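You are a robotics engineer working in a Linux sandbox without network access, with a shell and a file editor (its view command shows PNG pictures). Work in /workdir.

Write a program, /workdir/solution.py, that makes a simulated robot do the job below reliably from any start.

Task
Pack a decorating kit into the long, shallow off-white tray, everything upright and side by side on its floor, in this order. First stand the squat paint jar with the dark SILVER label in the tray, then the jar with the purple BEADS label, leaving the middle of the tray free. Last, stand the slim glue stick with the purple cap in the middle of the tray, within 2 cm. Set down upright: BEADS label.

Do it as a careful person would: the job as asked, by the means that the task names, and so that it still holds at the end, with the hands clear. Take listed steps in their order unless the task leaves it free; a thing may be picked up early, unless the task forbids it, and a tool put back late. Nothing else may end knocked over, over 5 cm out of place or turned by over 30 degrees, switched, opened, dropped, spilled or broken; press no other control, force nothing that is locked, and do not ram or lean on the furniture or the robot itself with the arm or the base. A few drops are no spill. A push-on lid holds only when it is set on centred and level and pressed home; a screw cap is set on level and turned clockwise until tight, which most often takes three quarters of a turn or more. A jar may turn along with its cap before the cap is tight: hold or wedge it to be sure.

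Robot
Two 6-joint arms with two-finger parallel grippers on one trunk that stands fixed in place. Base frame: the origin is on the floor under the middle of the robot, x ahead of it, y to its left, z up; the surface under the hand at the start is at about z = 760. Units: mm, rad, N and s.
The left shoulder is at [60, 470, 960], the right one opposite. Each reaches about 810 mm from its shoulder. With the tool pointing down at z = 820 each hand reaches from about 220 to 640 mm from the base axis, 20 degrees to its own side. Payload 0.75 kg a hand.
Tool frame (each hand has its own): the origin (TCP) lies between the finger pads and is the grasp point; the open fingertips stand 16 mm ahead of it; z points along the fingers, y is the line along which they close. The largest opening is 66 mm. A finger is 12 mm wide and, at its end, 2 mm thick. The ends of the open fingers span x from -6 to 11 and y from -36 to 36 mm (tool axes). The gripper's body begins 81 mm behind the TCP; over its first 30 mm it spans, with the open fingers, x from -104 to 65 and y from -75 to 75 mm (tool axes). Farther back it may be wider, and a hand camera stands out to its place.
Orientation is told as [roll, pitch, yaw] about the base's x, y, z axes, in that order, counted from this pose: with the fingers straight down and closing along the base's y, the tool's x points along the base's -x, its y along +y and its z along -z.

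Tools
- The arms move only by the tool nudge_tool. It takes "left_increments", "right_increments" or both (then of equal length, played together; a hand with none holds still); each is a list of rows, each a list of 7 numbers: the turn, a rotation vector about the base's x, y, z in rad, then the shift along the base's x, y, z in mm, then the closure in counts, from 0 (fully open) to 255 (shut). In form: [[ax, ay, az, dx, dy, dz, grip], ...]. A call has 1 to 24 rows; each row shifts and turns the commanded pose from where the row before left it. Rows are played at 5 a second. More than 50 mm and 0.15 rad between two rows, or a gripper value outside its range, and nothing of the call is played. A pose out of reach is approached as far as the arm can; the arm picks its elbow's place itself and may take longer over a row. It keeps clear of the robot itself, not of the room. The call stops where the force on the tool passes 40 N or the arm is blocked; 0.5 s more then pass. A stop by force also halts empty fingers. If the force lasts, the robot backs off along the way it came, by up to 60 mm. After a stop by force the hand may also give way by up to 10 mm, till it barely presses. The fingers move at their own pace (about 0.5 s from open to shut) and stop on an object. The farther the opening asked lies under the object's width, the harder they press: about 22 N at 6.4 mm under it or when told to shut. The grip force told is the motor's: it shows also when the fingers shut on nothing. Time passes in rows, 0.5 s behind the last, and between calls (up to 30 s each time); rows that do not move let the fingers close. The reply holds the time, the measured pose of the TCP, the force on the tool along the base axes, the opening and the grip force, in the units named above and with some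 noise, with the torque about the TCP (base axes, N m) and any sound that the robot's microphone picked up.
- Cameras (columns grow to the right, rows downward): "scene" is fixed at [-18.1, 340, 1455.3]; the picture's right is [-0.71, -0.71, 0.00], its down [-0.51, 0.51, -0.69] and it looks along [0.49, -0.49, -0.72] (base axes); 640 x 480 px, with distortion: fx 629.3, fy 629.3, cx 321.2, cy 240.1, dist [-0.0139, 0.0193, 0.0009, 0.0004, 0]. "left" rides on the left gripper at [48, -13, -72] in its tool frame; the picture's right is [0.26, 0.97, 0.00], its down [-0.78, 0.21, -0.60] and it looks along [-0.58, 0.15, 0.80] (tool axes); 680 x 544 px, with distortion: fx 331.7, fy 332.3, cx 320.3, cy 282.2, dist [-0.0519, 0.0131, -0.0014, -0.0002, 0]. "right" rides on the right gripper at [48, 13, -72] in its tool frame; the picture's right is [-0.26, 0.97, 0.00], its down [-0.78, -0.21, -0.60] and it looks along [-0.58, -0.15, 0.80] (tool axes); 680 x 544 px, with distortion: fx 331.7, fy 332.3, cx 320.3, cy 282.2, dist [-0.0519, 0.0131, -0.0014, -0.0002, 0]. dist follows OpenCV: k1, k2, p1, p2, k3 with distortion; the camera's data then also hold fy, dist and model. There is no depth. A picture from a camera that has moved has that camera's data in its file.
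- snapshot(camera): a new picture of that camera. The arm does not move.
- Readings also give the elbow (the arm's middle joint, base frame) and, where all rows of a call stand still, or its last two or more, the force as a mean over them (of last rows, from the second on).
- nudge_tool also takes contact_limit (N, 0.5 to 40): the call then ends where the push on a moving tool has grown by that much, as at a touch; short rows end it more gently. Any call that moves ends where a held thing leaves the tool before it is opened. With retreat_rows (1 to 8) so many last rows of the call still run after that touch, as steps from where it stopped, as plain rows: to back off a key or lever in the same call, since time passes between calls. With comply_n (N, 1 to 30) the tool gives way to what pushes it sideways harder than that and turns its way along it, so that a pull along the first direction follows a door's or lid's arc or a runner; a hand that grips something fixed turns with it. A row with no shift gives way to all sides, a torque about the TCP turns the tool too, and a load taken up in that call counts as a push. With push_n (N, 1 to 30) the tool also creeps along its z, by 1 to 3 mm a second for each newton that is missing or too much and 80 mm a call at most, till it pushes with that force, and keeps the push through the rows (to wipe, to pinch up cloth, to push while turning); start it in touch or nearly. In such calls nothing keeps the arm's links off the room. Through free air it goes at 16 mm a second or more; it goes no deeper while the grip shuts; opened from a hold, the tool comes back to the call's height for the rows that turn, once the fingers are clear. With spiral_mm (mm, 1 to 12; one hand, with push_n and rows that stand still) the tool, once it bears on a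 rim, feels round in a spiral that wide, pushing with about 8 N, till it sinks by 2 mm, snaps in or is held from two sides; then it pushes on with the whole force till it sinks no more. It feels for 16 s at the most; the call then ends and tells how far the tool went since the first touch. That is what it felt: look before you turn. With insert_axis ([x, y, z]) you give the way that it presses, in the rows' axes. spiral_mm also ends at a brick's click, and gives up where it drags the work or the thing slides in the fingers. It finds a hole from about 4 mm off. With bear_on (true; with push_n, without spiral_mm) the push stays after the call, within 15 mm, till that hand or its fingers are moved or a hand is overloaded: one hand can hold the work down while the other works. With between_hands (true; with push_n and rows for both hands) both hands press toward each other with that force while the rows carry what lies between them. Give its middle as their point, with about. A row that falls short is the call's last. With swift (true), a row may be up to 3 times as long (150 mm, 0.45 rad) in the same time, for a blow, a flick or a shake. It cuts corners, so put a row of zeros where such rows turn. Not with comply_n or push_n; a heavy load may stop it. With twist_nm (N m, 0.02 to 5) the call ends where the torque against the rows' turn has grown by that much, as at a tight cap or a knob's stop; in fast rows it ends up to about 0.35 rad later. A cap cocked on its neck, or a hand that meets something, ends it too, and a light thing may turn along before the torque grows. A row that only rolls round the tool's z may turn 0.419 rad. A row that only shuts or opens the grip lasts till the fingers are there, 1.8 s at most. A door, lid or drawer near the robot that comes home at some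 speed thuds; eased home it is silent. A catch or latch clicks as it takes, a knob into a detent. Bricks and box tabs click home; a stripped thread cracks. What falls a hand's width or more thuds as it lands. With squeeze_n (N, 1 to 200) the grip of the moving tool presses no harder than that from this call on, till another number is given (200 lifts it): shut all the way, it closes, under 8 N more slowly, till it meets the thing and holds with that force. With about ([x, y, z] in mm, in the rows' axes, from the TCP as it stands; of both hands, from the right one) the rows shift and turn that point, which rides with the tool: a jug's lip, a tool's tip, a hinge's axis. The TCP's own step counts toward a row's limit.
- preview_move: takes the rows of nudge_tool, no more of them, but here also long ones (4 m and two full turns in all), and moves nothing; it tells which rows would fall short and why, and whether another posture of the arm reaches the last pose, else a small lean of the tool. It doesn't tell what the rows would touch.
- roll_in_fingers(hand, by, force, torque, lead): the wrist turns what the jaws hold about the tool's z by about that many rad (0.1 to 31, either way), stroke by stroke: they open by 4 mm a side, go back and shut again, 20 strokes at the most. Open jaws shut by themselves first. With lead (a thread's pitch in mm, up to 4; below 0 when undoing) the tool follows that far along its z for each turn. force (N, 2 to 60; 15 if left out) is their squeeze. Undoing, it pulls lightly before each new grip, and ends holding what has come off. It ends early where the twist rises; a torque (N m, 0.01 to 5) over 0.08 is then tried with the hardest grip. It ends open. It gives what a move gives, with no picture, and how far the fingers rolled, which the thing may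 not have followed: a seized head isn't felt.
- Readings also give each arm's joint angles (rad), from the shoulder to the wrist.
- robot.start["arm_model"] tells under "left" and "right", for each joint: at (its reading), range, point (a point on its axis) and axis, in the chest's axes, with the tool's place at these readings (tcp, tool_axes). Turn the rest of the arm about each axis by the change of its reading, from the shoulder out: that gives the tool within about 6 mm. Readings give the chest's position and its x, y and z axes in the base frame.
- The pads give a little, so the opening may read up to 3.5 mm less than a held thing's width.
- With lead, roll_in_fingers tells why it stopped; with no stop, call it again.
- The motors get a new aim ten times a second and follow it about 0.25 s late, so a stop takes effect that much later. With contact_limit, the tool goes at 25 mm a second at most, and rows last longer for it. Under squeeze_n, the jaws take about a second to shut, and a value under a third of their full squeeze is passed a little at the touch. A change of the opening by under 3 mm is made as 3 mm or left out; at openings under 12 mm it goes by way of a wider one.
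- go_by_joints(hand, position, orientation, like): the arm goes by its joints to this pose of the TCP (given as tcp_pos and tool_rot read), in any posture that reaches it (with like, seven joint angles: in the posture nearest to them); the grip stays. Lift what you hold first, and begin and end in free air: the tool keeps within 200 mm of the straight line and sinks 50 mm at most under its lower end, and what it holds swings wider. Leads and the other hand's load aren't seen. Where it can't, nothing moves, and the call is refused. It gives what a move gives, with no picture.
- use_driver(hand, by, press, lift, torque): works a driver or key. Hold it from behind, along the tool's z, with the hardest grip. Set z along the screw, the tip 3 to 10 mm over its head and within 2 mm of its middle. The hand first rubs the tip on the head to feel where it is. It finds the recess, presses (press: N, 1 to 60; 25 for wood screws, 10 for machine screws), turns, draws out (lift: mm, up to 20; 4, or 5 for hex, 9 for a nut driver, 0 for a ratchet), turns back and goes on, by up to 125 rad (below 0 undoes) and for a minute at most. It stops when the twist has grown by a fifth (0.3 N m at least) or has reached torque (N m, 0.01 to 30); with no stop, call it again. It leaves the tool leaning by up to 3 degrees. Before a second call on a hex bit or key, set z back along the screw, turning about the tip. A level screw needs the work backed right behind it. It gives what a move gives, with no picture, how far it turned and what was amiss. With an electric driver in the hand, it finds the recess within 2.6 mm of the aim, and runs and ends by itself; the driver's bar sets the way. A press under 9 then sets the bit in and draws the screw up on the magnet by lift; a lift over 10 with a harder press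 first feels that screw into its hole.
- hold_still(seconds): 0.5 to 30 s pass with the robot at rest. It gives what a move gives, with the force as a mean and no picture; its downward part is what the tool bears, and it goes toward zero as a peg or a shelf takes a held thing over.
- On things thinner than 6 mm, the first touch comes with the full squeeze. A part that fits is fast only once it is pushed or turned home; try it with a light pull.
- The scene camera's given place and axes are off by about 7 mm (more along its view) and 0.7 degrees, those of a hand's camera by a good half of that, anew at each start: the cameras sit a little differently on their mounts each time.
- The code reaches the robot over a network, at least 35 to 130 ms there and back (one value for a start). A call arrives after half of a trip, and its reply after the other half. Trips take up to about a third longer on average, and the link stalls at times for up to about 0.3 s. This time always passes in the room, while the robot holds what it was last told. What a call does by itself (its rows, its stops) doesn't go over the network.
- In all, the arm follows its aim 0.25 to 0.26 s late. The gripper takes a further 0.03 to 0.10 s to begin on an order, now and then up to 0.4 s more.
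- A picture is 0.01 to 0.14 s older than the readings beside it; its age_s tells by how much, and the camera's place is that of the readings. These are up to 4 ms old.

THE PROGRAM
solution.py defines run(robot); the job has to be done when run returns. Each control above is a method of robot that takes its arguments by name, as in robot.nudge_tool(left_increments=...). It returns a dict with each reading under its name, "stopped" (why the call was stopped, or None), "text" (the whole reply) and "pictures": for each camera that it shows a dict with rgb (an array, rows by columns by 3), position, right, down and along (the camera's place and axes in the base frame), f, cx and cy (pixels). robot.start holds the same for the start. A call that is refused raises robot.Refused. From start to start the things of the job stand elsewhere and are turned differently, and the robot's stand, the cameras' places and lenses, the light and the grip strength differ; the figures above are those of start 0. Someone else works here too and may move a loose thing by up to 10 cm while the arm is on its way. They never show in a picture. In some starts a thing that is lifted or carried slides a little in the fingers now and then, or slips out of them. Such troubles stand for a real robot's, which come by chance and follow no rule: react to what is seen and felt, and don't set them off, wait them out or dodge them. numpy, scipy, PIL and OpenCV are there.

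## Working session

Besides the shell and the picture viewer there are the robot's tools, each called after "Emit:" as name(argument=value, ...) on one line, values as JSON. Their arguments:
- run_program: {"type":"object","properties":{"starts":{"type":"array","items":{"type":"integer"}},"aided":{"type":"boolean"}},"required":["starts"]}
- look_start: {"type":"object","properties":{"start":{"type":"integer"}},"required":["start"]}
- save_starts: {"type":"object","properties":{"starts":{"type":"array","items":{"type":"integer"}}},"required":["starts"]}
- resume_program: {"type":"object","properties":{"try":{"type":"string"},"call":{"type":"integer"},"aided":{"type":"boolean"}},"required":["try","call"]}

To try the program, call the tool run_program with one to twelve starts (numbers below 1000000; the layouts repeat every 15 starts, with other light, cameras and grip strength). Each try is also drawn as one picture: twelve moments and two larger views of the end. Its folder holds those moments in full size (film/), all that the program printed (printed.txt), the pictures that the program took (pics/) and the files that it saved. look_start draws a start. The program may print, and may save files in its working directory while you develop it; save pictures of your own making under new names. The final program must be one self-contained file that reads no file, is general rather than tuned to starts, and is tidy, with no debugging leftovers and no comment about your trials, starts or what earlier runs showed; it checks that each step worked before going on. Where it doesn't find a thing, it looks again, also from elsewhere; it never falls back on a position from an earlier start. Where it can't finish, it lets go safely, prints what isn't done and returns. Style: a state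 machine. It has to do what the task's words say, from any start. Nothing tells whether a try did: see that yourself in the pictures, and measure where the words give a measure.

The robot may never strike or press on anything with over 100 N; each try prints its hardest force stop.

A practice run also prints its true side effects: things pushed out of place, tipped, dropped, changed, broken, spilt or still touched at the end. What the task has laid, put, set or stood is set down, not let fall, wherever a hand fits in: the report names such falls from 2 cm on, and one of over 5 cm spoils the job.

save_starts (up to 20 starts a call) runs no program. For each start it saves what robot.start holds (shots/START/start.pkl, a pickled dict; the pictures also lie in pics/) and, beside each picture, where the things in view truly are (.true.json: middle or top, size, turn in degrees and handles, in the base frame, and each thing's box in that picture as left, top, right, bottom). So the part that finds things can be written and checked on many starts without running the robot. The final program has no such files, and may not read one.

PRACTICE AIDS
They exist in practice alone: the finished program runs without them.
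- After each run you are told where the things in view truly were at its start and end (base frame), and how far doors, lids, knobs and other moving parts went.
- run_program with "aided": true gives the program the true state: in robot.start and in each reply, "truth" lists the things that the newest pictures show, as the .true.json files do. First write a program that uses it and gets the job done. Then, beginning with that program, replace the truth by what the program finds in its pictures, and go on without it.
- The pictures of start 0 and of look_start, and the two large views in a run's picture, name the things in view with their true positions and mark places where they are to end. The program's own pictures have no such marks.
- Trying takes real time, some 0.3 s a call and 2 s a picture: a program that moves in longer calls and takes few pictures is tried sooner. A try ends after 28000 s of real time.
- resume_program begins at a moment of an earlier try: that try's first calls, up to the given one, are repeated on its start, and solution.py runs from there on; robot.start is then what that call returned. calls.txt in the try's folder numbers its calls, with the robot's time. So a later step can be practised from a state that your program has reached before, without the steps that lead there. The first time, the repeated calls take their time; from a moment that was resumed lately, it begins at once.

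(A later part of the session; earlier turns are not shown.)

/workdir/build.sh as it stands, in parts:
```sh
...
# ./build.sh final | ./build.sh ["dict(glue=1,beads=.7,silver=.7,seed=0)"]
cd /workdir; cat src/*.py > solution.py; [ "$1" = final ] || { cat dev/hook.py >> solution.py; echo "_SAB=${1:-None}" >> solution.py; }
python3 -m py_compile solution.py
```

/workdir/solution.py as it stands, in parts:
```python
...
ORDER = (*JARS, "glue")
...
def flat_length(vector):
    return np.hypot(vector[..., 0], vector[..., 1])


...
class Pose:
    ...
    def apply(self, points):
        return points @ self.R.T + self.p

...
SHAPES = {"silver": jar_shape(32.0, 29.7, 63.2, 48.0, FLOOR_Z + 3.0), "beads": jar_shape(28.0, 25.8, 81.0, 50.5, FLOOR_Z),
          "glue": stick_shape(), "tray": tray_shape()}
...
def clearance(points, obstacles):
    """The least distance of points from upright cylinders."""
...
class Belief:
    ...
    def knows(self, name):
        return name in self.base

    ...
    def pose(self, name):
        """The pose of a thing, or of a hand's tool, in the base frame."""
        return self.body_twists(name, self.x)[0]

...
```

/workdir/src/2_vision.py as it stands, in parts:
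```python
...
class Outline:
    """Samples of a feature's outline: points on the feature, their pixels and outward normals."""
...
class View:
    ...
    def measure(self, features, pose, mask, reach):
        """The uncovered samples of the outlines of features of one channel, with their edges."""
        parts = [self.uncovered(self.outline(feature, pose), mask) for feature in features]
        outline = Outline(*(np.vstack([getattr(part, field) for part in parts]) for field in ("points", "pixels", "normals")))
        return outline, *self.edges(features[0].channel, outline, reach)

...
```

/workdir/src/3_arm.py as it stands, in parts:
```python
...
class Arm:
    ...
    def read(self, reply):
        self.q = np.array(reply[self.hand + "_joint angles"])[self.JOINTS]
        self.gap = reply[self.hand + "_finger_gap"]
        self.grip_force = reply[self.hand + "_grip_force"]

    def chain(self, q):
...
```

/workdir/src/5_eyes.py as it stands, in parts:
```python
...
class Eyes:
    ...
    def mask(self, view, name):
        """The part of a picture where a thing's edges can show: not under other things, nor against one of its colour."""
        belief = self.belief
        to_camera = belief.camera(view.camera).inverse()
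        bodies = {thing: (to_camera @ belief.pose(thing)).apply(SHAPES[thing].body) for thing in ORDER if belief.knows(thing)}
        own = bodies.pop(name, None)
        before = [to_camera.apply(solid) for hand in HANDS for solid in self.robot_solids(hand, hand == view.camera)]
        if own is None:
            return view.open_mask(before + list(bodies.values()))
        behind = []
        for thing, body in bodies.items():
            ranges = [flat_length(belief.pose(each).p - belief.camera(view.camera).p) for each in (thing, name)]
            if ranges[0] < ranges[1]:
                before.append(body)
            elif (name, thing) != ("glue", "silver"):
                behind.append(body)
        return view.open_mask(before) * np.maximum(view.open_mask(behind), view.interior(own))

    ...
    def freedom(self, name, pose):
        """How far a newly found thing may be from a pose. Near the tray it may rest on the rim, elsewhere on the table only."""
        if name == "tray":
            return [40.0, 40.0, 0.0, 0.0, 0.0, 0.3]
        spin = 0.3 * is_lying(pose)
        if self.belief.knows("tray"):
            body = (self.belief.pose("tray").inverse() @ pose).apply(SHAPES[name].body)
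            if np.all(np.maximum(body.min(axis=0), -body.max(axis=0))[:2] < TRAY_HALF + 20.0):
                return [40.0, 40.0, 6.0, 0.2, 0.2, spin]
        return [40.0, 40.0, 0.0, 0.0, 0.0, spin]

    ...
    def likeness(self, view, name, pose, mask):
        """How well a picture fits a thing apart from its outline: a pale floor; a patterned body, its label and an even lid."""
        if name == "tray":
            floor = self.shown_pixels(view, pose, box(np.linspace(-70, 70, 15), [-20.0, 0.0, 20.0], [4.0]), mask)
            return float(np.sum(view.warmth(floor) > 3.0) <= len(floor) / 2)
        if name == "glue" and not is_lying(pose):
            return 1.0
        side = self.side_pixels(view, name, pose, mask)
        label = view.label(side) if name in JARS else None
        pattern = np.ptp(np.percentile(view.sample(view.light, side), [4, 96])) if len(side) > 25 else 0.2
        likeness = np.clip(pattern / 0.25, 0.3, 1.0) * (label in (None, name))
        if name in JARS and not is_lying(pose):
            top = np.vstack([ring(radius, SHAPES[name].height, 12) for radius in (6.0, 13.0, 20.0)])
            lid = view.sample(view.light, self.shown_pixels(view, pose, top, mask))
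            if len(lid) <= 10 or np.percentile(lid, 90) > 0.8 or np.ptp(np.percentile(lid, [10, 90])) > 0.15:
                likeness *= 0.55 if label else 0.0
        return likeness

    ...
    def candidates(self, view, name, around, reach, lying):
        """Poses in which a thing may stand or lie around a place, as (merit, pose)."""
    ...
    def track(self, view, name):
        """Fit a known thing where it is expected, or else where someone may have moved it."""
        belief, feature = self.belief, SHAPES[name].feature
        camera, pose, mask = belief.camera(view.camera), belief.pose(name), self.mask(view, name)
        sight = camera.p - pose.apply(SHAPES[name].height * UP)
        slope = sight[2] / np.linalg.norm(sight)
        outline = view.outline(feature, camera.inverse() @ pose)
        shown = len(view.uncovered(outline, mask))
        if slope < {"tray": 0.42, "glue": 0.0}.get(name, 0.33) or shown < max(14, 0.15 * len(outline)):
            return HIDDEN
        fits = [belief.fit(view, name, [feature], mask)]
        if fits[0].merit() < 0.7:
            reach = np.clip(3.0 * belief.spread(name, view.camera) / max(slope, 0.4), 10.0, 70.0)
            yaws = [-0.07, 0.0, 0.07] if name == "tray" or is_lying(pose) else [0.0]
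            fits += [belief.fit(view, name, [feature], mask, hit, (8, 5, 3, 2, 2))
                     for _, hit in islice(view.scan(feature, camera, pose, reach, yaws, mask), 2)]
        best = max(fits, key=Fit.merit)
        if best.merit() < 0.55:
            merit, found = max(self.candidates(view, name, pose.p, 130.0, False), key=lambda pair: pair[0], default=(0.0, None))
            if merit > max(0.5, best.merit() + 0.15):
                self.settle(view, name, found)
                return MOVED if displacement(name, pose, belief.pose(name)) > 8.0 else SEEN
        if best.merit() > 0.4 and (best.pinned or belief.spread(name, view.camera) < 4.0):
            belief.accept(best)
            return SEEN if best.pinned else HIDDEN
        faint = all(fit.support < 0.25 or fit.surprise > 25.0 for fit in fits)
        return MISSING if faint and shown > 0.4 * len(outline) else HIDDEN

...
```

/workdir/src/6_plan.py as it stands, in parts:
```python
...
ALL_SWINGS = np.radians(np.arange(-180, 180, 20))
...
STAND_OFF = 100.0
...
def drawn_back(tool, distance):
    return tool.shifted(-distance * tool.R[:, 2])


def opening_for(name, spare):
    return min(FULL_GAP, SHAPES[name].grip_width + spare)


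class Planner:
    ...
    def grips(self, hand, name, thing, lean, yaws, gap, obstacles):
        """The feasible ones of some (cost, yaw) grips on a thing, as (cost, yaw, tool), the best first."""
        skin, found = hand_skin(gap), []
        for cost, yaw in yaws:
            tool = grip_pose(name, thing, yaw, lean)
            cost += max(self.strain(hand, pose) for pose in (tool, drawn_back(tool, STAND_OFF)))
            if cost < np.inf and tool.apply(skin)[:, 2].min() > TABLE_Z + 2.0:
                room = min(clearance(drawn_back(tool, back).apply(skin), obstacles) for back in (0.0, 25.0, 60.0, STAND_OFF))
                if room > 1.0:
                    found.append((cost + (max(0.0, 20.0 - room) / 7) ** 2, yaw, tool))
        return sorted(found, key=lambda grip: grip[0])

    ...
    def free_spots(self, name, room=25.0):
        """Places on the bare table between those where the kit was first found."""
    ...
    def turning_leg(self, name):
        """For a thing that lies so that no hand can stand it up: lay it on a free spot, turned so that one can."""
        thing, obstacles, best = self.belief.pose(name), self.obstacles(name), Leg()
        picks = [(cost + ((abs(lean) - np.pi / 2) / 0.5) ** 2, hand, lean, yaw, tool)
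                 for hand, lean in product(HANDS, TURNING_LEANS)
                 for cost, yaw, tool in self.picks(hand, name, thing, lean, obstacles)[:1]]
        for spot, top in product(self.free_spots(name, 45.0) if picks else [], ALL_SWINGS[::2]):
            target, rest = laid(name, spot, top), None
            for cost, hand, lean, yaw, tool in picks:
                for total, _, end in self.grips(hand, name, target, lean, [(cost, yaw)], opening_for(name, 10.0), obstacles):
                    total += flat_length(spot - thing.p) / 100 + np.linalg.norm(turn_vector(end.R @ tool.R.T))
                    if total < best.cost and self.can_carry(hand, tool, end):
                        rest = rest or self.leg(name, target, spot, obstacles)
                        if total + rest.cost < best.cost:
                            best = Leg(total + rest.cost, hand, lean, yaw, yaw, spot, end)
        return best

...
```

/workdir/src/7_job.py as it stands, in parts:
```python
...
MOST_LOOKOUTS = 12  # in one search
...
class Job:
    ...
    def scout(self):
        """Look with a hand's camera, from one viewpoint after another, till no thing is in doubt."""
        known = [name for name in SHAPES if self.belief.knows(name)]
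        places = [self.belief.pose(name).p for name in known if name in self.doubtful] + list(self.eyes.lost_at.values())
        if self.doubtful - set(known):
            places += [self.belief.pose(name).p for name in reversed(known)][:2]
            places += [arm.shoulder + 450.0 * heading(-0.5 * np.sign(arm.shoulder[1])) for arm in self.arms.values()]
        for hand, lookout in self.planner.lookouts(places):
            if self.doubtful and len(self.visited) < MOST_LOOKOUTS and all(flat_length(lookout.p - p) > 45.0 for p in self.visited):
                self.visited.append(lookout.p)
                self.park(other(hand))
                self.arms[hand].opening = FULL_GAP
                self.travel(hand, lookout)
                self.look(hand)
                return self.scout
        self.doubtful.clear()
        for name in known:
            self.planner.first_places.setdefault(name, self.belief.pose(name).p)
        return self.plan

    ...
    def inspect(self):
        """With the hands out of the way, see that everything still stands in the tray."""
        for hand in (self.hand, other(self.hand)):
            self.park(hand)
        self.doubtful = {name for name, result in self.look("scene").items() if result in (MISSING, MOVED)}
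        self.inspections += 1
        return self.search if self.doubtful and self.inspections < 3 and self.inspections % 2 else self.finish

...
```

```bash
cd /workdir && cat dev/ed.py && cp solution.py dev/solution_before_tidy.py && python3 - <<'EOF'
import re,glob
def sub(f,a,b):
    s=open(f).read(); assert s.count(a)==1,(f,a,s.count(a)); open(f,'w').write(s.replace(a,b))
sub('src/3_arm.py','''        self.grip_force = reply[self.hand + "_grip_force"]\n''','')
sub('src/2_vision.py','''        outline = Outline(*(np.vstack([getattr(part, field) for part in parts]) for field in ("points", "pixels", "normals")))
''','''        outline = Outline(*map(np.vstack, zip(*((part.points, part.pixels, part.normals) for part in parts))))
''')
sub('src/5_eyes.py','''        bodies = {thing: (to_camera @ belief.pose(thing)).apply(SHAPES[thing].body) for thing in ORDER if belief.knows(thing)}
''','''        bodies = {thing: (to_camera @ belief.pose(thing)).apply(SHAPES[thing].body)
                  for thing in ORDER if belief.knows(thing)}
''')
sub('src/5_eyes.py','''"""How far a newly found thing may be from a pose. Near the tray it may rest on the rim, elsewhere on the table only."""''',
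 '''"""How far a newly found thing may be from a pose. Only near the tray may it be tilted or off the table."""''')
sub('src/5_eyes.py','''"""How well a picture fits a thing apart from its outline: a pale floor; a patterned body, its label and an even lid."""''',
 '''"""How well a picture fits a thing apart from its outline: by floor, or by pattern, label and even lid."""''')
sub('src/5_eyes.py','''            merit, found = max(self.candidates(view, name, pose.p, 130.0, False), key=lambda pair: pair[0], default=(0.0, None))
''','''            nearby = self.candidates(view, name, pose.p, 130.0, False)
            merit, found = max(nearby, key=lambda pair: pair[0], default=(0.0, None))
''')
sub('src/6_plan.py','''                room = min(clearance(drawn_back(tool, back).apply(skin), obstacles) for back in (0.0, 25.0, 60.0, STAND_OFF))
''','''                room = min(clearance(drawn_back(tool, back).apply(skin), obstacles)
                           for back in (0.0, 25.0, 60.0, STAND_OFF))
''')
sub('src/6_plan.py','''        for spot, top in product(self.free_spots(name, 45.0) if picks else [], ALL_SWINGS[::2]):
''','''        gap = opening_for(name, 10.0)
        for spot, top in product(self.free_spots(name, 45.0) if picks else [], ALL_SWINGS[::2]):
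''')
sub('src/6_plan.py','''self.grips(hand, name, target, lean, [(cost, yaw)], opening_for(name, 10.0), obstacles):''','''self.grips(hand, name, target, lean, [(cost, yaw)], gap, obstacles):''')
sub('src/7_job.py','''            if self.doubtful and len(self.visited) < MOST_LOOKOUTS and all(flat_length(lookout.p - p) > 45.0 for p in self.visited):
''','''            fresh = all(flat_length(lookout.p - place) > 45.0 for place in self.visited)
            if self.doubtful and fresh and len(self.visited) < MOST_LOOKOUTS:
''')
sub('src/7_job.py','''self.doubtful and self.inspections < 3 and self.inspections % 2 else''','''self.doubtful and self.inspections < 2 else''')
# uniform spacing between sections
files=sorted(glob.glob('src/*.py'))
for k,f in enumerate(files):
    s=open(f).read().strip('\n')+'\n'
    open(f,'w').write(('\n\n' if k else '')+s)
EOF
./build.sh final && awk 'length > 124 {print FNR": "length}' solution.py; grep -n -B3 "^# ------" solution.py | head -60; diff <(cat dev/solution_before_tidy.py) solution.py; grep -n "grip_force" -r dev/hook.py; python3 -m pyflakes solution.py 2>&1 | head
```

```text
def sub(f,a,b):
    f='/workdir/'+f;s=open(f).read();assert s.count(a)==1,(f,a,s.count(a));open(f,'w').write(s.replace(a,b))
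def between(f,a,b,new):
    f='/workdir/'+f;s=open(f).read();i=s.index(a);j=s.index(b,i);open(f,'w').write(s[:i]+new+s[j:])
30-FULL_GAP = 66.0
31-
32-
33:# ---------------------------------------------------------------- geometry
--
122-    return np.array(list(product(xs, ys, zs)), float)
123-
124-
125:# ---------------------------------------------------------------- shapes
--
235-    return np.vstack([on_finger(finger, -1, gap), on_finger(finger, 1, gap), camera, gripper, flanks])
236-
237-
238:# ---------------------------------------------------------------- pictures
--
428-                yield score, hit
429-
430-
431:# ---------------------------------------------------------------- arms
--
580-        self.play([self.resting_command()], rests=3)
581-
582-
583:# ---------------------------------------------------------------- what is where
--
737-        self.x, self.P = fit.x.copy(), fit.P.copy()
738-
739-
740:# ---------------------------------------------------------------- looking
--
1013-        return results
1014-
1015-
1016:# ---------------------------------------------------------------- planning
--
1238-                        break
1239-
1240-
1241:# ---------------------------------------------------------------- the job
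390c390
<         outline = Outline(*(np.vstack([getattr(part, field) for part in parts]) for field in ("points", "pixels", "normals")))
---
>         outline = Outline(*map(np.vstack, zip(*((part.points, part.pixels, part.normals) for part in parts))))
428a429,430
> 
> 
460d461
<         self.grip_force = reply[self.hand + "_grip_force"]
739,740d739
< 
< 
782c781,782
<         bodies = {thing: (to_camera @ belief.pose(thing)).apply(SHAPES[thing].body) for thing in ORDER if belief.knows(thing)}
---
>         bodies = {thing: (to_camera @ belief.pose(thing)).apply(SHAPES[thing].body)
>                   for thing in ORDER if belief.knows(thing)}
808c808
<         """How far a newly found thing may be from a pose. Near the tray it may rest on the rim, elsewhere on the table only."""
---
>         """How far a newly found thing may be from a pose. Only near the tray may it be tilted or off the table."""
844c844
<         """How well a picture fits a thing apart from its outline: a pale floor; a patterned body, its label and an even lid."""
---
>         """How well a picture fits a thing apart from its outline: by floor, or by pattern, label and even lid."""
932c932,933
<             merit, found = max(self.candidates(view, name, pose.p, 130.0, False), key=lambda pair: pair[0], default=(0.0, None))
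---
>             nearby = self.candidates(view, name, pose.p, 130.0, False)
>             merit, found = max(nearby, key=lambda pair: pair[0], default=(0.0, None))
1100c1101,1102
<                 room = min(clearance(drawn_back(tool, back).apply(skin), obstacles) for back in (0.0, 25.0, 60.0, STAND_OFF))
---
>                 room = min(clearance(drawn_back(tool, back).apply(skin), obstacles)
>                            for back in (0.0, 25.0, 60.0, STAND_OFF))
1160a1163
>         gap = opening_for(name, 10.0)
1164c1167
<                 for total, _, end in self.grips(hand, name, target, lean, [(cost, yaw)], opening_for(name, 10.0), obstacles):
---
>                 for total, _, end in self.grips(hand, name, target, lean, [(cost, yaw)], gap, obstacles):
1436c1439,1440
<             if self.doubtful and len(self.visited) < MOST_LOOKOUTS and all(flat_length(lookout.p - p) > 45.0 for p in self.visited):
---
>             fresh = all(flat_length(lookout.p - place) > 45.0 for place in self.visited)
>             if self.doubtful and fresh and len(self.visited) < MOST_LOOKOUTS:
1643c1647
<         return self.search if self.doubtful and self.inspections < 3 and self.inspections % 2 else self.finish
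---
>         return self.search if self.doubtful and self.inspections < 2 else self.finish
python3.13: No module named pyflakes
```

Emit:
run_program(starts=[70,71,72,73,74,75,76,77,78,79,80,81])

```text
start 70: the program ran to its end; ended at 113 s after 103 calls; force stops 0; side effects: none; picture: runs/022_start70/film.png
truly, at the start (base frame, mm): silver paint jar middle [430.0, 240.0, 790.0], turned -90.0 degrees; emblem tray top [576.0, 134.0, 763.0], turned -10.0 degrees; bead jar middle [430.0, -60.0, 799.0], turned -90.0 degrees; glue stick middle [470.0, 24.0, 808.0], turned -27.0 degrees; bead jar lid middle [430.0, -60.0, 835.0], turned -90.0 degrees; silver paint jar lid middle [430.0, 240.0, 817.0], turned -90.0 degrees; press screw middle [600.0, -275.0, 1000.0], turned to 0.0 degrees (shut 0.0, open 1800.0); emblem tray middle [576.0, 134.0, 766.0], turned -10.0 degrees; press yoke middle [615.0, -275.0, 870.0], slid to 0.0 (shut 0.0, open 60.0); press platen middle [615.0, -275.0, 844.0], slid to -0.0 (shut 0.0, open 14.0)
truly, at the end (base frame, mm): silver paint jar middle [527.0, 143.0, 796.0], turned -93.0 degrees; emblem tray top [576.0, 134.0, 763.0], turned -10.0 degrees; bead jar middle [626.0, 126.0, 803.0], turned -81.0 degrees; glue stick middle [579.0, 135.0, 812.0], turned 34.0 degrees; press screw middle [600.0, -275.0, 1000.0], turned to 0.0 degrees (shut 0.0, open 1800.0); press yoke middle [615.0, -275.0, 870.0], slid to 0.0 (shut 0.0, open 60.0); press platen middle [615.0, -275.0, 844.0], slid to -0.0 (shut 0.0, open 14.0); silver paint jar lid middle [528.0, 143.0, 823.0], turned -93.0 degrees
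truly, parts that move: press screw turns from 0 (shut) to 1800 (open) degrees: 0 at the start, 0 to 0 on the way, 0 at the end; press yoke slides from 0 (shut) to 60 (open) mm: 0 at the start, 0 to 0 on the way, 0 at the end; press platen slides from 0 (shut) to 14 (open) mm: -0 at the start, -0 to -0 on the way, -0 at the end; board clip turns from 0 (shut) to 28 (open) degrees: -0 at the start, -0 to -0 on the way, -0 at the end; glue gun switch slides from 0 (shut) to 7 (open) mm: 0 at the start, 0 to 0 on the way, 0 at the end
The kit is packed.

start 71: the program ran to its end; ended at 116 s after 87 calls; force stops 0; side effects: none; picture: runs/022_start71/film.png
truly, at the start (base frame, mm): silver paint jar middle [430.0, 190.0, 790.0], turned -90.0 degrees; emblem tray top [553.0, -19.0, 763.0], turned 60.0 degrees; bead jar middle [430.0, -110.0, 799.0], turned -90.0 degrees; glue stick middle [300.0, 78.0, 808.0], turned -84.0 degrees; bead jar lid middle [430.0, -110.0, 835.0], turned -90.0 degrees; silver paint jar lid middle [430.0, 190.0, 817.0], turned -90.0 degrees; press screw middle [600.0, -325.0, 1000.0], turned to 0.0 degrees (shut 0.0, open 1800.0); emblem tray middle [553.0, -19.0, 766.0], turned 60.0 degrees; press yoke middle [615.0, -325.0, 870.0], slid to 0.0 (shut 0.0, open 60.0); press platen middle [615.0, -325.0, 844.0], slid to -0.0 (shut 0.0, open 14.0); glue brush middle [751.0, -84.0, 848.0], turned 60.0 degrees
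truly, at the end (base frame, mm): silver paint jar middle [578.0, 23.0, 796.0], turned -123.0 degrees; emblem tray top [553.0, -19.0, 763.0], turned 60.0 degrees; bead jar middle [530.0, -65.0, 803.0], turned -94.0 degrees; glue stick middle [551.0, -21.0, 812.0], turned -93.0 degrees; press screw middle [600.0, -325.0, 1000.0], turned to 0.0 degrees (shut 0.0, open 1800.0); press yoke middle [615.0, -325.0, 870.0], slid to 0.0 (shut 0.0, open 60.0); press platen middle [615.0, -325.0, 844.0], slid to -0.0 (shut 0.0, open 14.0); press-out ring middle [350.0, 750.0, 775.0], turned -90.0 degrees; board clip middle [615.0, 564.0, 776.0], turned to -0.0 degrees (shut 0.0, open 28.0)
truly, parts that move: press screw turns from 0 (shut) to 1800 (open) degrees: 0 at the start, 0 to 0 on the way, 0 at the end; press yoke slides from 0 (shut) to 60 (open) mm: 0 at the start, 0 to 0 on the way, 0 at the end; press platen slides from 0 (shut) to 14 (open) mm: -0 at the start, -0 to -0 on the way, -0 at the end; board clip turns from 0 (shut) to 28 (open) degrees: -0 at the start, -0 to -0 on the way, -0 at the end; glue gun switch slides from 0 (shut) to 7 (open) mm: 0 at the start, 0 to 0 on the way, 0 at the end; glue gun trigger turns from 0 (shut) to 16 (open) degrees: -0 at the start, -0 to -0 on the way, -0 at the end; hot-melt stick slides from 0 (shut) to 64 (open) mm: 0 at the start, 0 to 0 on the way, 0 at the end
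The kit is packed.

start 72: the program ran to its end; ended at 95 s after 86 calls; force stops 0; side effects: none; picture: runs/022_start72/film.png
truly, at the start (base frame, mm): silver paint jar middle [430.0, 790.0, 790.0], turned -90.0 degrees; emblem tray top [578.0, 636.0, 763.0], turned 56.0 degrees; bead jar middle [430.0, 490.0, 799.0], turned -90.0 degrees; glue stick middle [269.0, 680.0, 808.0], turned 60.0 degrees; bead jar lid middle [430.0, 490.0, 835.0], turned -90.0 degrees; press screw middle [600.0, 275.0, 1000.0], turned to 0.0 degrees (shut 0.0, open 1800.0); press yoke middle [615.0, 275.0, 870.0], slid to 0.0 (shut 0.0, open 60.0); press platen middle [615.0, 275.0, 844.0], slid to -0.0 (shut 0.0, open 14.0); emblem tray middle [578.0, 636.0, 766.0], turned 56.0 degrees; silver paint jar lid middle [430.0, 790.0, 817.0], turned -90.0 degrees; glue brush middle [751.0, 516.0, 848.0], turned 60.0 degrees; glue brush pot middle [735.0, 525.0, 802.0], turned -90.0 degrees; glue jar lid middle [725.0, 615.0, 817.0], turned -80.0 degrees; iron weight middle [745.0, 425.0, 796.0], turned -90.0 degrees
truly, at the end (base frame, mm): silver paint jar middle [605.0, 675.0, 795.0], turned -113.0 degrees; emblem tray top [578.0, 636.0, 763.0], turned 56.0 degrees; bead jar middle [549.0, 596.0, 803.0], turned -79.0 degrees; glue stick middle [576.0, 631.0, 812.0], turned 65.0 degrees; press screw middle [600.0, 275.0, 1000.0], turned to 0.0 degrees (shut 0.0, open 1800.0); bead jar lid middle [549.0, 596.0, 839.0], turned -79.0 degrees; press yoke middle [615.0, 275.0, 870.0], slid to 0.0 (shut 0.0, open 60.0); press platen middle [615.0, 275.0, 844.0], slid to -0.0 (shut 0.0, open 14.0); emblem tray middle [578.0, 636.0, 766.0], turned 56.0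 degrees; silver paint jar lid middle [604.0, 675.0, 822.0], turned -113.0 degrees
truly, parts that move: press screw turns from 0 (shut) to 1800 (open) degrees: 0 at the start, 0 to 0 on the way, 0 at the end; press yoke slides from 0 (shut) to 60 (open) mm: 0 at the start, 0 to 0 on the way, 0 at the end; press platen slides from 0 (shut) to 14 (open) mm: -0 at the start, -0 to -0 on the way, -0 at the end; board clip turns from 0 (shut) to 28 (open) degrees: -0 at the start, -0 to -0 on the way, -0 at the end; glue gun switch slides from 0 (shut) to 7 (open) mm: 0 at the start, 0 to 0 on the way, 0 at the end; glue gun trigger turns from 0 (shut) to 16 (open) degrees: -0 at the start, -0 to -0 on the way, -0 at the end
The kit is packed.

start 73: the program ran to its end; ended at 112 s after 93 calls; force stops 0; side effects: none; picture: runs/022_start73/film.png
truly, at the start (base frame, mm): silver paint jar middle [430.0, 190.0, 790.0], turned -90.0 degrees; emblem tray top [539.0, -1.0, 763.0], turned -114.0 degrees; bead jar middle [430.0, -110.0, 799.0], turned -90.0 degrees; glue stick middle [350.0, 64.0, 808.0], turned -66.0 degrees; bead jar lid middle [430.0, -110.0, 835.0], turned -90.0 degrees; silver paint jar lid middle [430.0, 190.0, 817.0], turned -90.0 degrees; emblem tray middle [539.0, -1.0, 766.0], turned -114.0 degrees; press screw middle [600.0, -325.0, 1000.0], turned to 0.0 degrees (shut 0.0, open 1800.0); press yoke middle [615.0, -325.0, 870.0], slid to 0.0 (shut 0.0, open 60.0); press platen middle [615.0, -325.0, 844.0], slid to -0.0 (shut 0.0, open 14.0); glue jar lid middle [725.0, 15.0, 817.0], turned -80.0 degrees; glue brush middle [751.0, -84.0, 848.0], turned 60.0 degrees; glue brush pot middle [735.0, -75.0, 802.0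], turned -90.0 degrees; glue jar middle [725.0, 15.0, 790.0], turned -80.0 degrees
truly, at the end (base frame, mm): silver paint jar middle [558.0, 43.0, 795.0], turned -124.0 degrees; emblem tray top [539.0, -1.0, 763.0], turned -113.0 degrees; bead jar middle [519.0, -49.0, 803.0], turned -92.0 degrees; glue stick middle [536.0, -5.0, 812.0], turned -69.0 degrees; press screw middle [600.0, -325.0, 1000.0], turned to 0.0 degrees (shut 0.0, open 1800.0); press yoke middle [615.0, -325.0, 870.0], slid to 0.0 (shut 0.0, open 60.0); press platen middle [615.0, -325.0, 844.0], slid to -0.0 (shut 0.0, open 14.0)
truly, parts that move: press screw turns from 0 (shut) to 1800 (open) degrees: 0 at the start, 0 to 0 on the way, 0 at the end; press yoke slides from 0 (shut) to 60 (open) mm: 0 at the start, 0 to 0 on the way, 0 at the end; press platen slides from 0 (shut) to 14 (open) mm: -0 at the start, -0 to -0 on the way, -0 at the end; board clip turns from 0 (shut) to 28 (open) degrees: -0 at the start, -0 to -0 on the way, -0 at the end; glue gun switch slides from 0 (shut) to 7 (open) mm: 0 at the start, 0 to 0 on the way, 0 at the end; glue gun trigger turns from 0 (shut) to 16 (open) degrees: -0 at the start, -0 to -0 on the way, -0 at the end
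The kit is packed.

start 74: the program ran to its end; ended at 130 s after 92 calls; force stops 0; side effects: none; picture: runs/022_start74/film.png
truly, at the start (base frame, mm): silver paint jar middle [430.0, 190.0, 790.0], turned -90.0 degrees; emblem tray top [527.0, -77.0, 763.0], turned -81.0 degrees; bead jar middle [430.0, -110.0, 799.0], turned -90.0 degrees; glue stick middle [475.0, 118.0, 808.0], turned 174.0 degrees; bead jar lid middle [430.0, -110.0, 835.0], turned -90.0 degrees; silver paint jar lid middle [430.0, 190.0, 817.0], turned -90.0 degrees; emblem tray middle [527.0, -77.0, 766.0], turned -81.0 degrees; press screw middle [600.0, -325.0, 1000.0], turned to 0.0 degrees (shut 0.0, open 1800.0); press yoke middle [615.0, -325.0, 870.0], slid to 0.0 (shut 0.0, open 60.0); press platen middle [615.0, -325.0, 844.0], slid to -0.0 (shut 0.0, open 14.0)
truly, at the end (base frame, mm): silver paint jar middle [520.0, -29.0, 796.0], turned -132.0 degrees; emblem tray top [528.0, -77.0, 763.0], turned -81.0 degrees; bead jar middle [535.0, -127.0, 803.0], turned -98.0 degrees; glue stick middle [531.0, -77.0, 812.0], turned 117.0 degrees; press screw middle [600.0, -325.0, 1000.0], turned to 0.0 degrees (shut 0.0, open 1800.0); press yoke middle [615.0, -325.0, 870.0], slid to 0.0 (shut 0.0, open 60.0); press platen middle [615.0, -325.0, 844.0], slid to -0.0 (shut 0.0, open 14.0); bead jar lid middle [535.0, -127.0, 839.0], turned -98.0 degrees
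truly, parts that move: press screw turns from 0 (shut) to 1800 (open) degrees: 0 at the start, 0 to 0 on the way, 0 at the end; press yoke slides from 0 (shut) to 60 (open) mm: 0 at the start, 0 to 0 on the way, 0 at the end; press platen slides from 0 (shut) to 14 (open) mm: -0 at the start, -0 to -0 on the way, -0 at the end; board clip turns from 0 (shut) to 28 (open) degrees: -0 at the start, -0 to -0 on the way, -0 at the end; glue gun switch slides from 0 (shut) to 7 (open) mm: 0 at the start, 0 to 0 on the way, 0 at the end; hot-melt stick slides from 0 (shut) to 64 (open) mm: 0 at the start, 0 to 0 on the way, 0 at the end
The kit is packed.

start 75: the program ran to its end; ended at 106 s after 88 calls; force stops 0; side effects: none; picture: runs/022_start75/film.png
truly, at the start (base frame, mm): silver paint jar middle [430.0, 190.0, 790.0], turned -90.0 degrees; emblem tray top [476.0, 39.0, 763.0], turned -73.0 degrees; bead jar middle [430.0, -110.0, 799.0], turned -90.0 degrees; glue stick middle [334.0, 77.0, 808.0], turned -71.0 degrees; bead jar lid middle [430.0, -110.0, 835.0], turned -90.0 degrees; silver paint jar lid middle [430.0, 190.0, 817.0], turned -90.0 degrees; emblem tray middle [476.0, 39.0, 766.0], turned -73.0 degrees; press screw middle [600.0, -325.0, 1000.0], turned to 0.0 degrees (shut 0.0, open 1800.0); press yoke middle [615.0, -325.0, 870.0], slid to 0.0 (shut 0.0, open 60.0); press platen middle [615.0, -325.0, 844.0], slid to -0.0 (shut 0.0, open 14.0); glue brush middle [751.0, -85.0, 848.0], turned 60.0 degrees; glue jar lid middle [725.0, 15.0, 817.0], turned -80.0 degrees; glue brush pot middle [735.0, -75.0, 802.0], turned -90.0 degrees; glue jar middle [725.0, 15.0, 790.0], turned -80.0 degrees
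truly, at the end (base frame, mm): silver paint jar middle [462.0, 85.0, 796.0], turned -96.0 degrees; bead jar middle [490.0, -8.0, 803.0], turned -87.0 degrees; glue stick middle [476.0, 36.0, 812.0], turned -85.0 degrees; press screw middle [600.0, -325.0, 1000.0], turned to 0.0 degrees (shut 0.0, open 1800.0); press yoke middle [615.0, -325.0, 870.0], slid to 0.0 (shut 0.0, open 60.0); press platen middle [615.0, -325.0, 844.0], slid to -0.0 (shut 0.0, open 14.0); press-out ring middle [350.0, 750.0, 775.0], turned -90.0 degrees; board clip middle [615.0, 564.0, 776.0], turned to -0.0 degrees (shut 0.0, open 28.0); silver paint jar lid middle [464.0, 86.0, 823.0], turned -96.0 degrees
truly, parts that move: press screw turns from 0 (shut) to 1800 (open) degrees: 0 at the start, 0 to 0 on the way, 0 at the end; press yoke slides from 0 (shut) to 60 (open) mm: 0 at the start, 0 to 0 on the way, 0 at the end; press platen slides from 0 (shut) to 14 (open) mm: -0 at the start, -0 to -0 on the way, -0 at the end; board clip turns from 0 (shut) to 28 (open) degrees: -0 at the start, -0 to -0 on the way, -0 at the end
The kit is packed.

start 76: the program ran to its end; ended at 105 s after 88 calls; force stops 0; side effects: none; picture: runs/022_start76/film.png
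truly, at the start (base frame, mm): silver paint jar middle [430.0, 190.0, 790.0], turned -90.0 degrees; emblem tray top [549.0, 83.0, 763.0], turned 69.0 degrees; bead jar middle [430.0, -110.0, 799.0], turned -90.0 degrees; glue stick middle [366.0, 11.0, 808.0], turned -1.0 degrees; bead jar lid middle [430.0, -110.0, 835.0], turned -90.0 degrees; silver paint jar lid middle [430.0, 190.0, 817.0], turned -90.0 degrees; press screw middle [600.0, -325.0, 1000.0], turned to 0.0 degrees (shut 0.0, open 1800.0); press yoke middle [615.0, -325.0, 870.0], slid to 0.0 (shut 0.0, open 60.0); emblem tray middle [549.0, 83.0, 766.0], turned 69.0 degrees; press platen middle [615.0, -325.0, 844.0], slid to -0.0 (shut 0.0, open 14.0); glue brush middle [751.0, -85.0, 848.0], turned 60.0 degrees
truly, at the end (base frame, mm): silver paint jar middle [566.0, 130.0, 796.0], turned -82.0 degrees; emblem tray top [548.0, 84.0, 763.0], turned 69.0 degrees; bead jar middle [532.0, 36.0, 803.0], turned -75.0 degrees; glue stick middle [547.0, 82.0, 812.0], turned -28.0 degrees; press screw middle [600.0, -325.0, 1000.0], turned to 0.0 degrees (shut 0.0, open 1800.0); press yoke middle [615.0, -325.0, 870.0], slid to 0.0 (shut 0.0, open 60.0); press platen middle [615.0, -325.0, 844.0], slid to -0.0 (shut 0.0, open 14.0); silver paint jar lid middle [569.0, 130.0, 823.0], turned -82.0 degrees
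truly, parts that move: press screw turns from 0 (shut) to 1800 (open) degrees: 0 at the start, 0 to 0 on the way, 0 at the end; press yoke slides from 0 (shut) to 60 (open) mm: 0 at the start, 0 to 0 on the way, 0 at the end; press platen slides from 0 (shut) to 14 (open) mm: -0 at the start, -0 to -0 on the way, -0 at the end; glue gun switch slides from 0 (shut) to 7 (open) mm: 0 at the start, 0 to 0 on the way, 0 at the end; hot-melt stick slides from 0 (shut) to 64 (open) mm: 0 at the start, 0 to 0 on the way, 0 at the end; glue gun trigger turns from 0 (shut) to 16 (open) degrees: -0 at the start, -0 to -0 on the way, -0 at the end
The kit is packed.

start 77: the program ran to its end; ended at 98 s after 89 calls; force stops 0; side effects: none; picture: runs/022_start77/film.png
truly, at the start (base frame, mm): silver paint jar middle [430.0, 240.0, 790.0], turned -90.0 degrees; emblem tray top [512.0, 86.0, 763.0], turned -162.0 degrees; bead jar middle [430.0, -60.0, 799.0], turned -90.0 degrees; glue stick middle [352.0, -34.0, 808.0], turned 21.0 degrees; silver paint jar lid middle [430.0, 240.0, 817.0], turned -90.0 degrees; bead jar lid middle [430.0, -60.0, 835.0], turned -90.0 degrees; emblem tray middle [512.0, 86.0, 766.0], turned -162.0 degrees; press screw middle [600.0, -275.0, 1000.0], turned to 0.0 degrees (shut 0.0, open 1800.0); press yoke middle [615.0, -275.0, 870.0], slid to 0.0 (shut 0.0, open 60.0); press platen middle [615.0, -275.0, 844.0], slid to -0.0 (shut 0.0, open 14.0); glue jar lid middle [725.0, 65.0, 817.0], turned -80.0 degrees; glue jar middle [725.0, 65.0, 790.0], turned -80.0 degrees
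truly, at the end (base frame, mm): silver paint jar middle [465.0, 69.0, 796.0], turned -104.0 degrees; emblem tray top [512.0, 85.0, 763.0], turned -162.0 degrees; bead jar middle [560.0, 101.0, 803.0], turned -71.0 degrees; glue stick middle [513.0, 86.0, 812.0], turned 87.0 degrees; press screw middle [600.0, -275.0, 1000.0], turned to 0.0 degrees (shut 0.0, open 1800.0); press yoke middle [615.0, -275.0, 870.0], slid to 0.0 (shut 0.0, open 60.0); press platen middle [615.0, -275.0, 844.0], slid to -0.0 (shut 0.0, open 14.0); board clip middle [615.0, 614.0, 776.0], turned to -0.0 degrees (shut 0.0, open 28.0); silver paint jar lid middle [467.0, 68.0, 823.0], turned -104.0 degrees
truly, parts that move: press screw turns from 0 (shut) to 1800 (open) degrees: 0 at the start, 0 to 0 on the way, 0 at the end; press yoke slides from 0 (shut) to 60 (open) mm: 0 at the start, 0 to 0 on the way, 0 at the end; press platen slides from 0 (shut) to 14 (open) mm: -0 at the start, -0 to -0 on the way, -0 at the end; glue gun switch slides from 0 (shut) to 7 (open) mm: 0 at the start, 0 to 0 on the way, 0 at the end; glue gun trigger turns from 0 (shut) to 16 (open) degrees: -0 at the start, -0 to -0 on the way, -0 at the end; board clip turns from 0 (shut) to 28 (open) degrees: -0 at the start, -0 to -0 on the way, -0 at the end
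The kit is packed.

start 78: the program ran to its end; ended at 103 s after 85 calls; force stops 0; side effects: none; picture: runs/022_start78/film.png
truly, at the start (base frame, mm): silver paint jar middle [430.0, 190.0, 790.0], turned -90.0 degrees; emblem tray top [498.0, 34.0, 763.0], turned -120.0 degrees; bead jar middle [430.0, -110.0, 799.0], turned -90.0 degrees; glue stick middle [360.0, 17.0, 808.0], turned 118.0 degrees; bead jar lid middle [430.0, -110.0, 835.0], turned -90.0 degrees; silver paint jar lid middle [430.0, 190.0, 817.0], turned -90.0 degrees; press screw middle [600.0, -325.0, 1000.0], turned to 0.0 degrees (shut 0.0, open 1800.0); emblem tray middle [498.0, 34.0, 766.0], turned -120.0 degrees
truly, at the end (base frame, mm): silver paint jar middle [522.0, 75.0, 796.0], turned -93.0 degrees; emblem tray top [499.0, 34.0, 763.0], turned -121.0 degrees; bead jar middle [474.0, -11.0, 803.0], turned -85.0 degrees; glue stick middle [498.0, 31.0, 812.0], turned 123.0 degrees; press screw middle [600.0, -325.0, 1000.0], turned to 0.0 degrees (shut 0.0, open 1800.0); press yoke middle [615.0, -325.0, 870.0], slid to 0.0 (shut 0.0, open 60.0); press platen middle [615.0, -325.0, 844.0], slid to -0.0 (shut 0.0, open 14.0); press-out ring middle [350.0, 750.0, 775.0], turned -90.0 degrees; board clip middle [615.0, 564.0, 776.0], turned to -0.0 degrees (shut 0.0, open 28.0)
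truly, parts that move: press screw turns from 0 (shut) to 1800 (open) degrees: 0 at the start, 0 to 0 on the way, 0 at the end; press yoke slides from 0 (shut) to 60 (open) mm: 0 at the start, 0 to 0 on the way, 0 at the end; press platen slides from 0 (shut) to 14 (open) mm: -0 at the start, -0 to -0 on the way, -0 at the end; board clip turns from 0 (shut) to 28 (open) degrees: -0 at the start, -0 to -0 on the way, -0 at the end; glue gun switch slides from 0 (shut) to 7 (open) mm: 0 at the start, 0 to 0 on the way, 0 at the end
The kit is packed.

start 79: the program ran to its end; ended at 140 s after 102 calls; force stops 0; side effects: none; picture: runs/022_start79/film.png
truly, at the start (base frame, mm): silver paint jar middle [430.0, 240.0, 790.0], turned -90.0 degrees; emblem tray top [568.0, 122.0, 763.0], turned -147.0 degrees; bead jar middle [430.0, -60.0, 799.0], turned -90.0 degrees; glue stick middle [433.0, 32.0, 808.0], turned -92.0 degrees; silver paint jar lid middle [430.0, 240.0, 817.0], turned -90.0 degrees; bead jar lid middle [430.0, -60.0, 835.0], turned -90.0 degrees; emblem tray middle [568.0, 122.0, 766.0], turned -147.0 degrees; press screw middle [600.0, -275.0, 1000.0], turned to 0.0 degrees (shut 0.0, open 1800.0); press yoke middle [615.0, -275.0, 870.0], slid to 0.0 (shut 0.0, open 60.0); glue jar lid middle [725.0, 65.0, 817.0], turned -80.0 degrees
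truly, at the end (base frame, mm): silver paint jar middle [527.0, 95.0, 796.0], turned -97.0 degrees; emblem tray top [567.0, 122.0, 763.0], turned -147.0 degrees; bead jar middle [609.0, 148.0, 803.0], turned -65.0 degrees; glue stick middle [569.0, 121.0, 812.0], turned -32.0 degrees; press screw middle [600.0, -275.0, 1000.0], turned to 0.0 degrees (shut 0.0, open 1800.0); press yoke middle [615.0, -275.0, 870.0], slid to 0.0 (shut 0.0, open 60.0); press platen middle [615.0, -275.0, 844.0], slid to -0.0 (shut 0.0, open 14.0); board clip middle [615.0, 614.0, 776.0], turned to -0.0 degrees (shut 0.0, open 28.0); press-out ring middle [350.0, 800.0, 775.0], turned -90.0 degrees
truly, parts that move: press screw turns from 0 (shut) to 1800 (open) degrees: 0 at the start, 0 to 0 on the way, 0 at the end; press yoke slides from 0 (shut) to 60 (open) mm: 0 at the start, 0 to 0 on the way, 0 at the end; board clip turns from 0 (shut) to 28 (open) degrees: -0 at the start, -0 to -0 on the way, -0 at the end; press platen slides from 0 (shut) to 14 (open) mm: -0 at the start, -0 to -0 on the way, -0 at the end; glue gun switch slides from 0 (shut) to 7 (open) mm: 0 at the start, 0 to 0 on the way, 0 at the end; glue gun trigger turns from 0 (shut) to 16 (open) degrees: -0 at the start, -0 to -0 on the way, -0 at the end
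The kit is packed.

start 80: the program ran to its end; ended at 121 s after 102 calls; force stops 0; side effects: none; picture: runs/022_start80/film.png
truly, at the start (base frame, mm): silver paint jar middle [430.0, 190.0, 790.0], turned -90.0 degrees; emblem tray top [495.0, 59.0, 763.0], turned 175.0 degrees; bead jar middle [430.0, -110.0, 799.0], turned -90.0 degrees; glue stick middle [391.0, -32.0, 808.0], turned -68.0 degrees; bead jar lid middle [430.0, -110.0, 835.0], turned -90.0 degrees; silver paint jar lid middle [430.0, 190.0, 817.0], turned -90.0 degrees; press screw middle [600.0, -325.0, 1000.0], turned to 0.0 degrees (shut 0.0, open 1800.0); emblem tray middle [495.0, 59.0, 766.0], turned 175.0 degrees; press yoke middle [615.0, -325.0, 870.0], slid to 0.0 (shut 0.0, open 60.0); press platen middle [615.0, -325.0, 844.0], slid to -0.0 (shut 0.0, open 14.0)
truly, at the end (base frame, mm): silver paint jar middle [541.0, 54.0, 797.0], turned -93.0 degrees; bead jar middle [446.0, 62.0, 803.0], turned -81.0 degrees; glue stick middle [491.0, 59.0, 812.0], turned -25.0 degrees; press screw middle [600.0, -325.0, 1000.0], turned to 0.0 degrees (shut 0.0, open 1800.0); press yoke middle [615.0, -325.0, 870.0], slid to 0.0 (shut 0.0, open 60.0); press platen middle [615.0, -325.0, 844.0], slid to -0.0 (shut 0.0, open 14.0); bead jar lid middle [446.0, 62.0, 839.0], turned -81.0 degrees
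truly, parts that move: press screw turns from 0 (shut) to 1800 (open) degrees: 0 at the start, 0 to 0 on the way, 0 at the end; press yoke slides from 0 (shut) to 60 (open) mm: 0 at the start, 0 to 0 on the way, 0 at the end; press platen slides from 0 (shut) to 14 (open) mm: -0 at the start, -0 to -0 on the way, -0 at the end; glue gun switch slides from 0 (shut) to 7 (open) mm: 0 at the start, 0 to 0 on the way, 0 at the end; board clip turns from 0 (shut) to 28 (open) degrees: -0 at the start, -0 to -0 on the way, -0 at the end
The kit is packed.

start 81: the program ran to its end; ended at 97 s after 88 calls; force stops 0; side effects: none; picture: runs/022_start81/film.png
truly, at the start (base frame, mm): silver paint jar middle [430.0, 240.0, 790.0], turned -90.0 degrees; emblem tray top [571.0, 122.0, 763.0], turned 97.0 degrees; bead jar middle [430.0, -60.0, 799.0], turned -90.0 degrees; glue stick middle [420.0, 55.0, 808.0], turned 4.0 degrees; silver paint jar lid middle [430.0, 240.0, 817.0], turned -90.0 degrees; bead jar lid middle [430.0, -60.0, 835.0], turned -90.0 degrees; emblem tray middle [571.0, 122.0, 766.0], turned 97.0 degrees; press screw middle [600.0, -275.0, 1000.0], turned to 0.0 degrees (shut 0.0, open 1800.0); press yoke middle [615.0, -275.0, 870.0], slid to 0.0 (shut 0.0, open 60.0); press platen middle [615.0, -275.0, 844.0], slid to -0.0 (shut 0.0, open 14.0)
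truly, at the end (base frame, mm): silver paint jar middle [565.0, 169.0, 797.0], turned -89.0 degrees; bead jar middle [578.0, 72.0, 803.0], turned -73.0 degrees; glue stick middle [572.0, 120.0, 812.0], turned -27.0 degrees; press screw middle [600.0, -275.0, 1000.0], turned to 0.0 degrees (shut 0.0, open 1800.0); press yoke middle [615.0, -275.0, 870.0], slid to 0.0 (shut 0.0, open 60.0); press platen middle [615.0, -275.0, 844.0], slid to -0.0 (shut 0.0, open 14.0); silver paint jar lid middle [565.0, 169.0, 824.0], turned -89.0 degrees; board clip middle [615.0, 614.0, 776.0], turned to -0.0 degrees (shut 0.0, open 28.0); press-out ring middle [350.0, 800.0, 775.0], turned -90.0 degrees
truly, parts that move: press screw turns from 0 (shut) to 1800 (open) degrees: 0 at the start, 0 to 0 on the way, 0 at the end; press yoke slides from 0 (shut) to 60 (open) mm: 0 at the start, 0 to 0 on the way, 0 at the end; press platen slides from 0 (shut) to 14 (open) mm: -0 at the start, -0 to -0 on the way, -0 at the end; board clip turns from 0 (shut) to 28 (open) degrees: -0 at the start, -0 to -0 on the way, -0 at the end; glue gun switch slides from 0 (shut) to 7 (open) mm: 0 at the start, 0 to 0 on the way, 0 at the end; glue gun trigger turns from 0 (shut) to 16 (open) degrees: -0 at the start, -0 to -0 on the way, -0 at the end; hot-melt stick slides from 0 (shut) to 64 (open) mm: 0 at the start, 0 to 0 on the way, 0 at the end
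The kit is packed.
```

```bash
cd /workdir && ls runs/022_start76 runs/022_start76/film && for d in runs/022_start*; do echo "$d: $(cat $d/printed.txt | tr '\n' '|')"; done
```

```text
runs/022_start76:
calls.txt
film
film.png
pics
printed.txt
solution.py

runs/022_start76/film:
00_0s.png
01_15s.png
02_30s.png
03_42s.png
04_54s.png
05_61s.png
06_69s.png
07_82s.png
08_90s.png
09_92s.png
10_105s.png
11_105s.png
runs/022_start70: The kit is packed.|
runs/022_start71: The kit is packed.|
runs/022_start72: The kit is packed.|
runs/022_start73: The kit is packed.|
runs/022_start74: The kit is packed.|
runs/022_start75: The kit is packed.|
runs/022_start76: The kit is packed.|
runs/022_start77: The kit is packed.|
runs/022_start78: The kit is packed.|
runs/022_start79: The kit is packed.|
runs/022_start80: The kit is packed.|
runs/022_start81: The kit is packed.|
```

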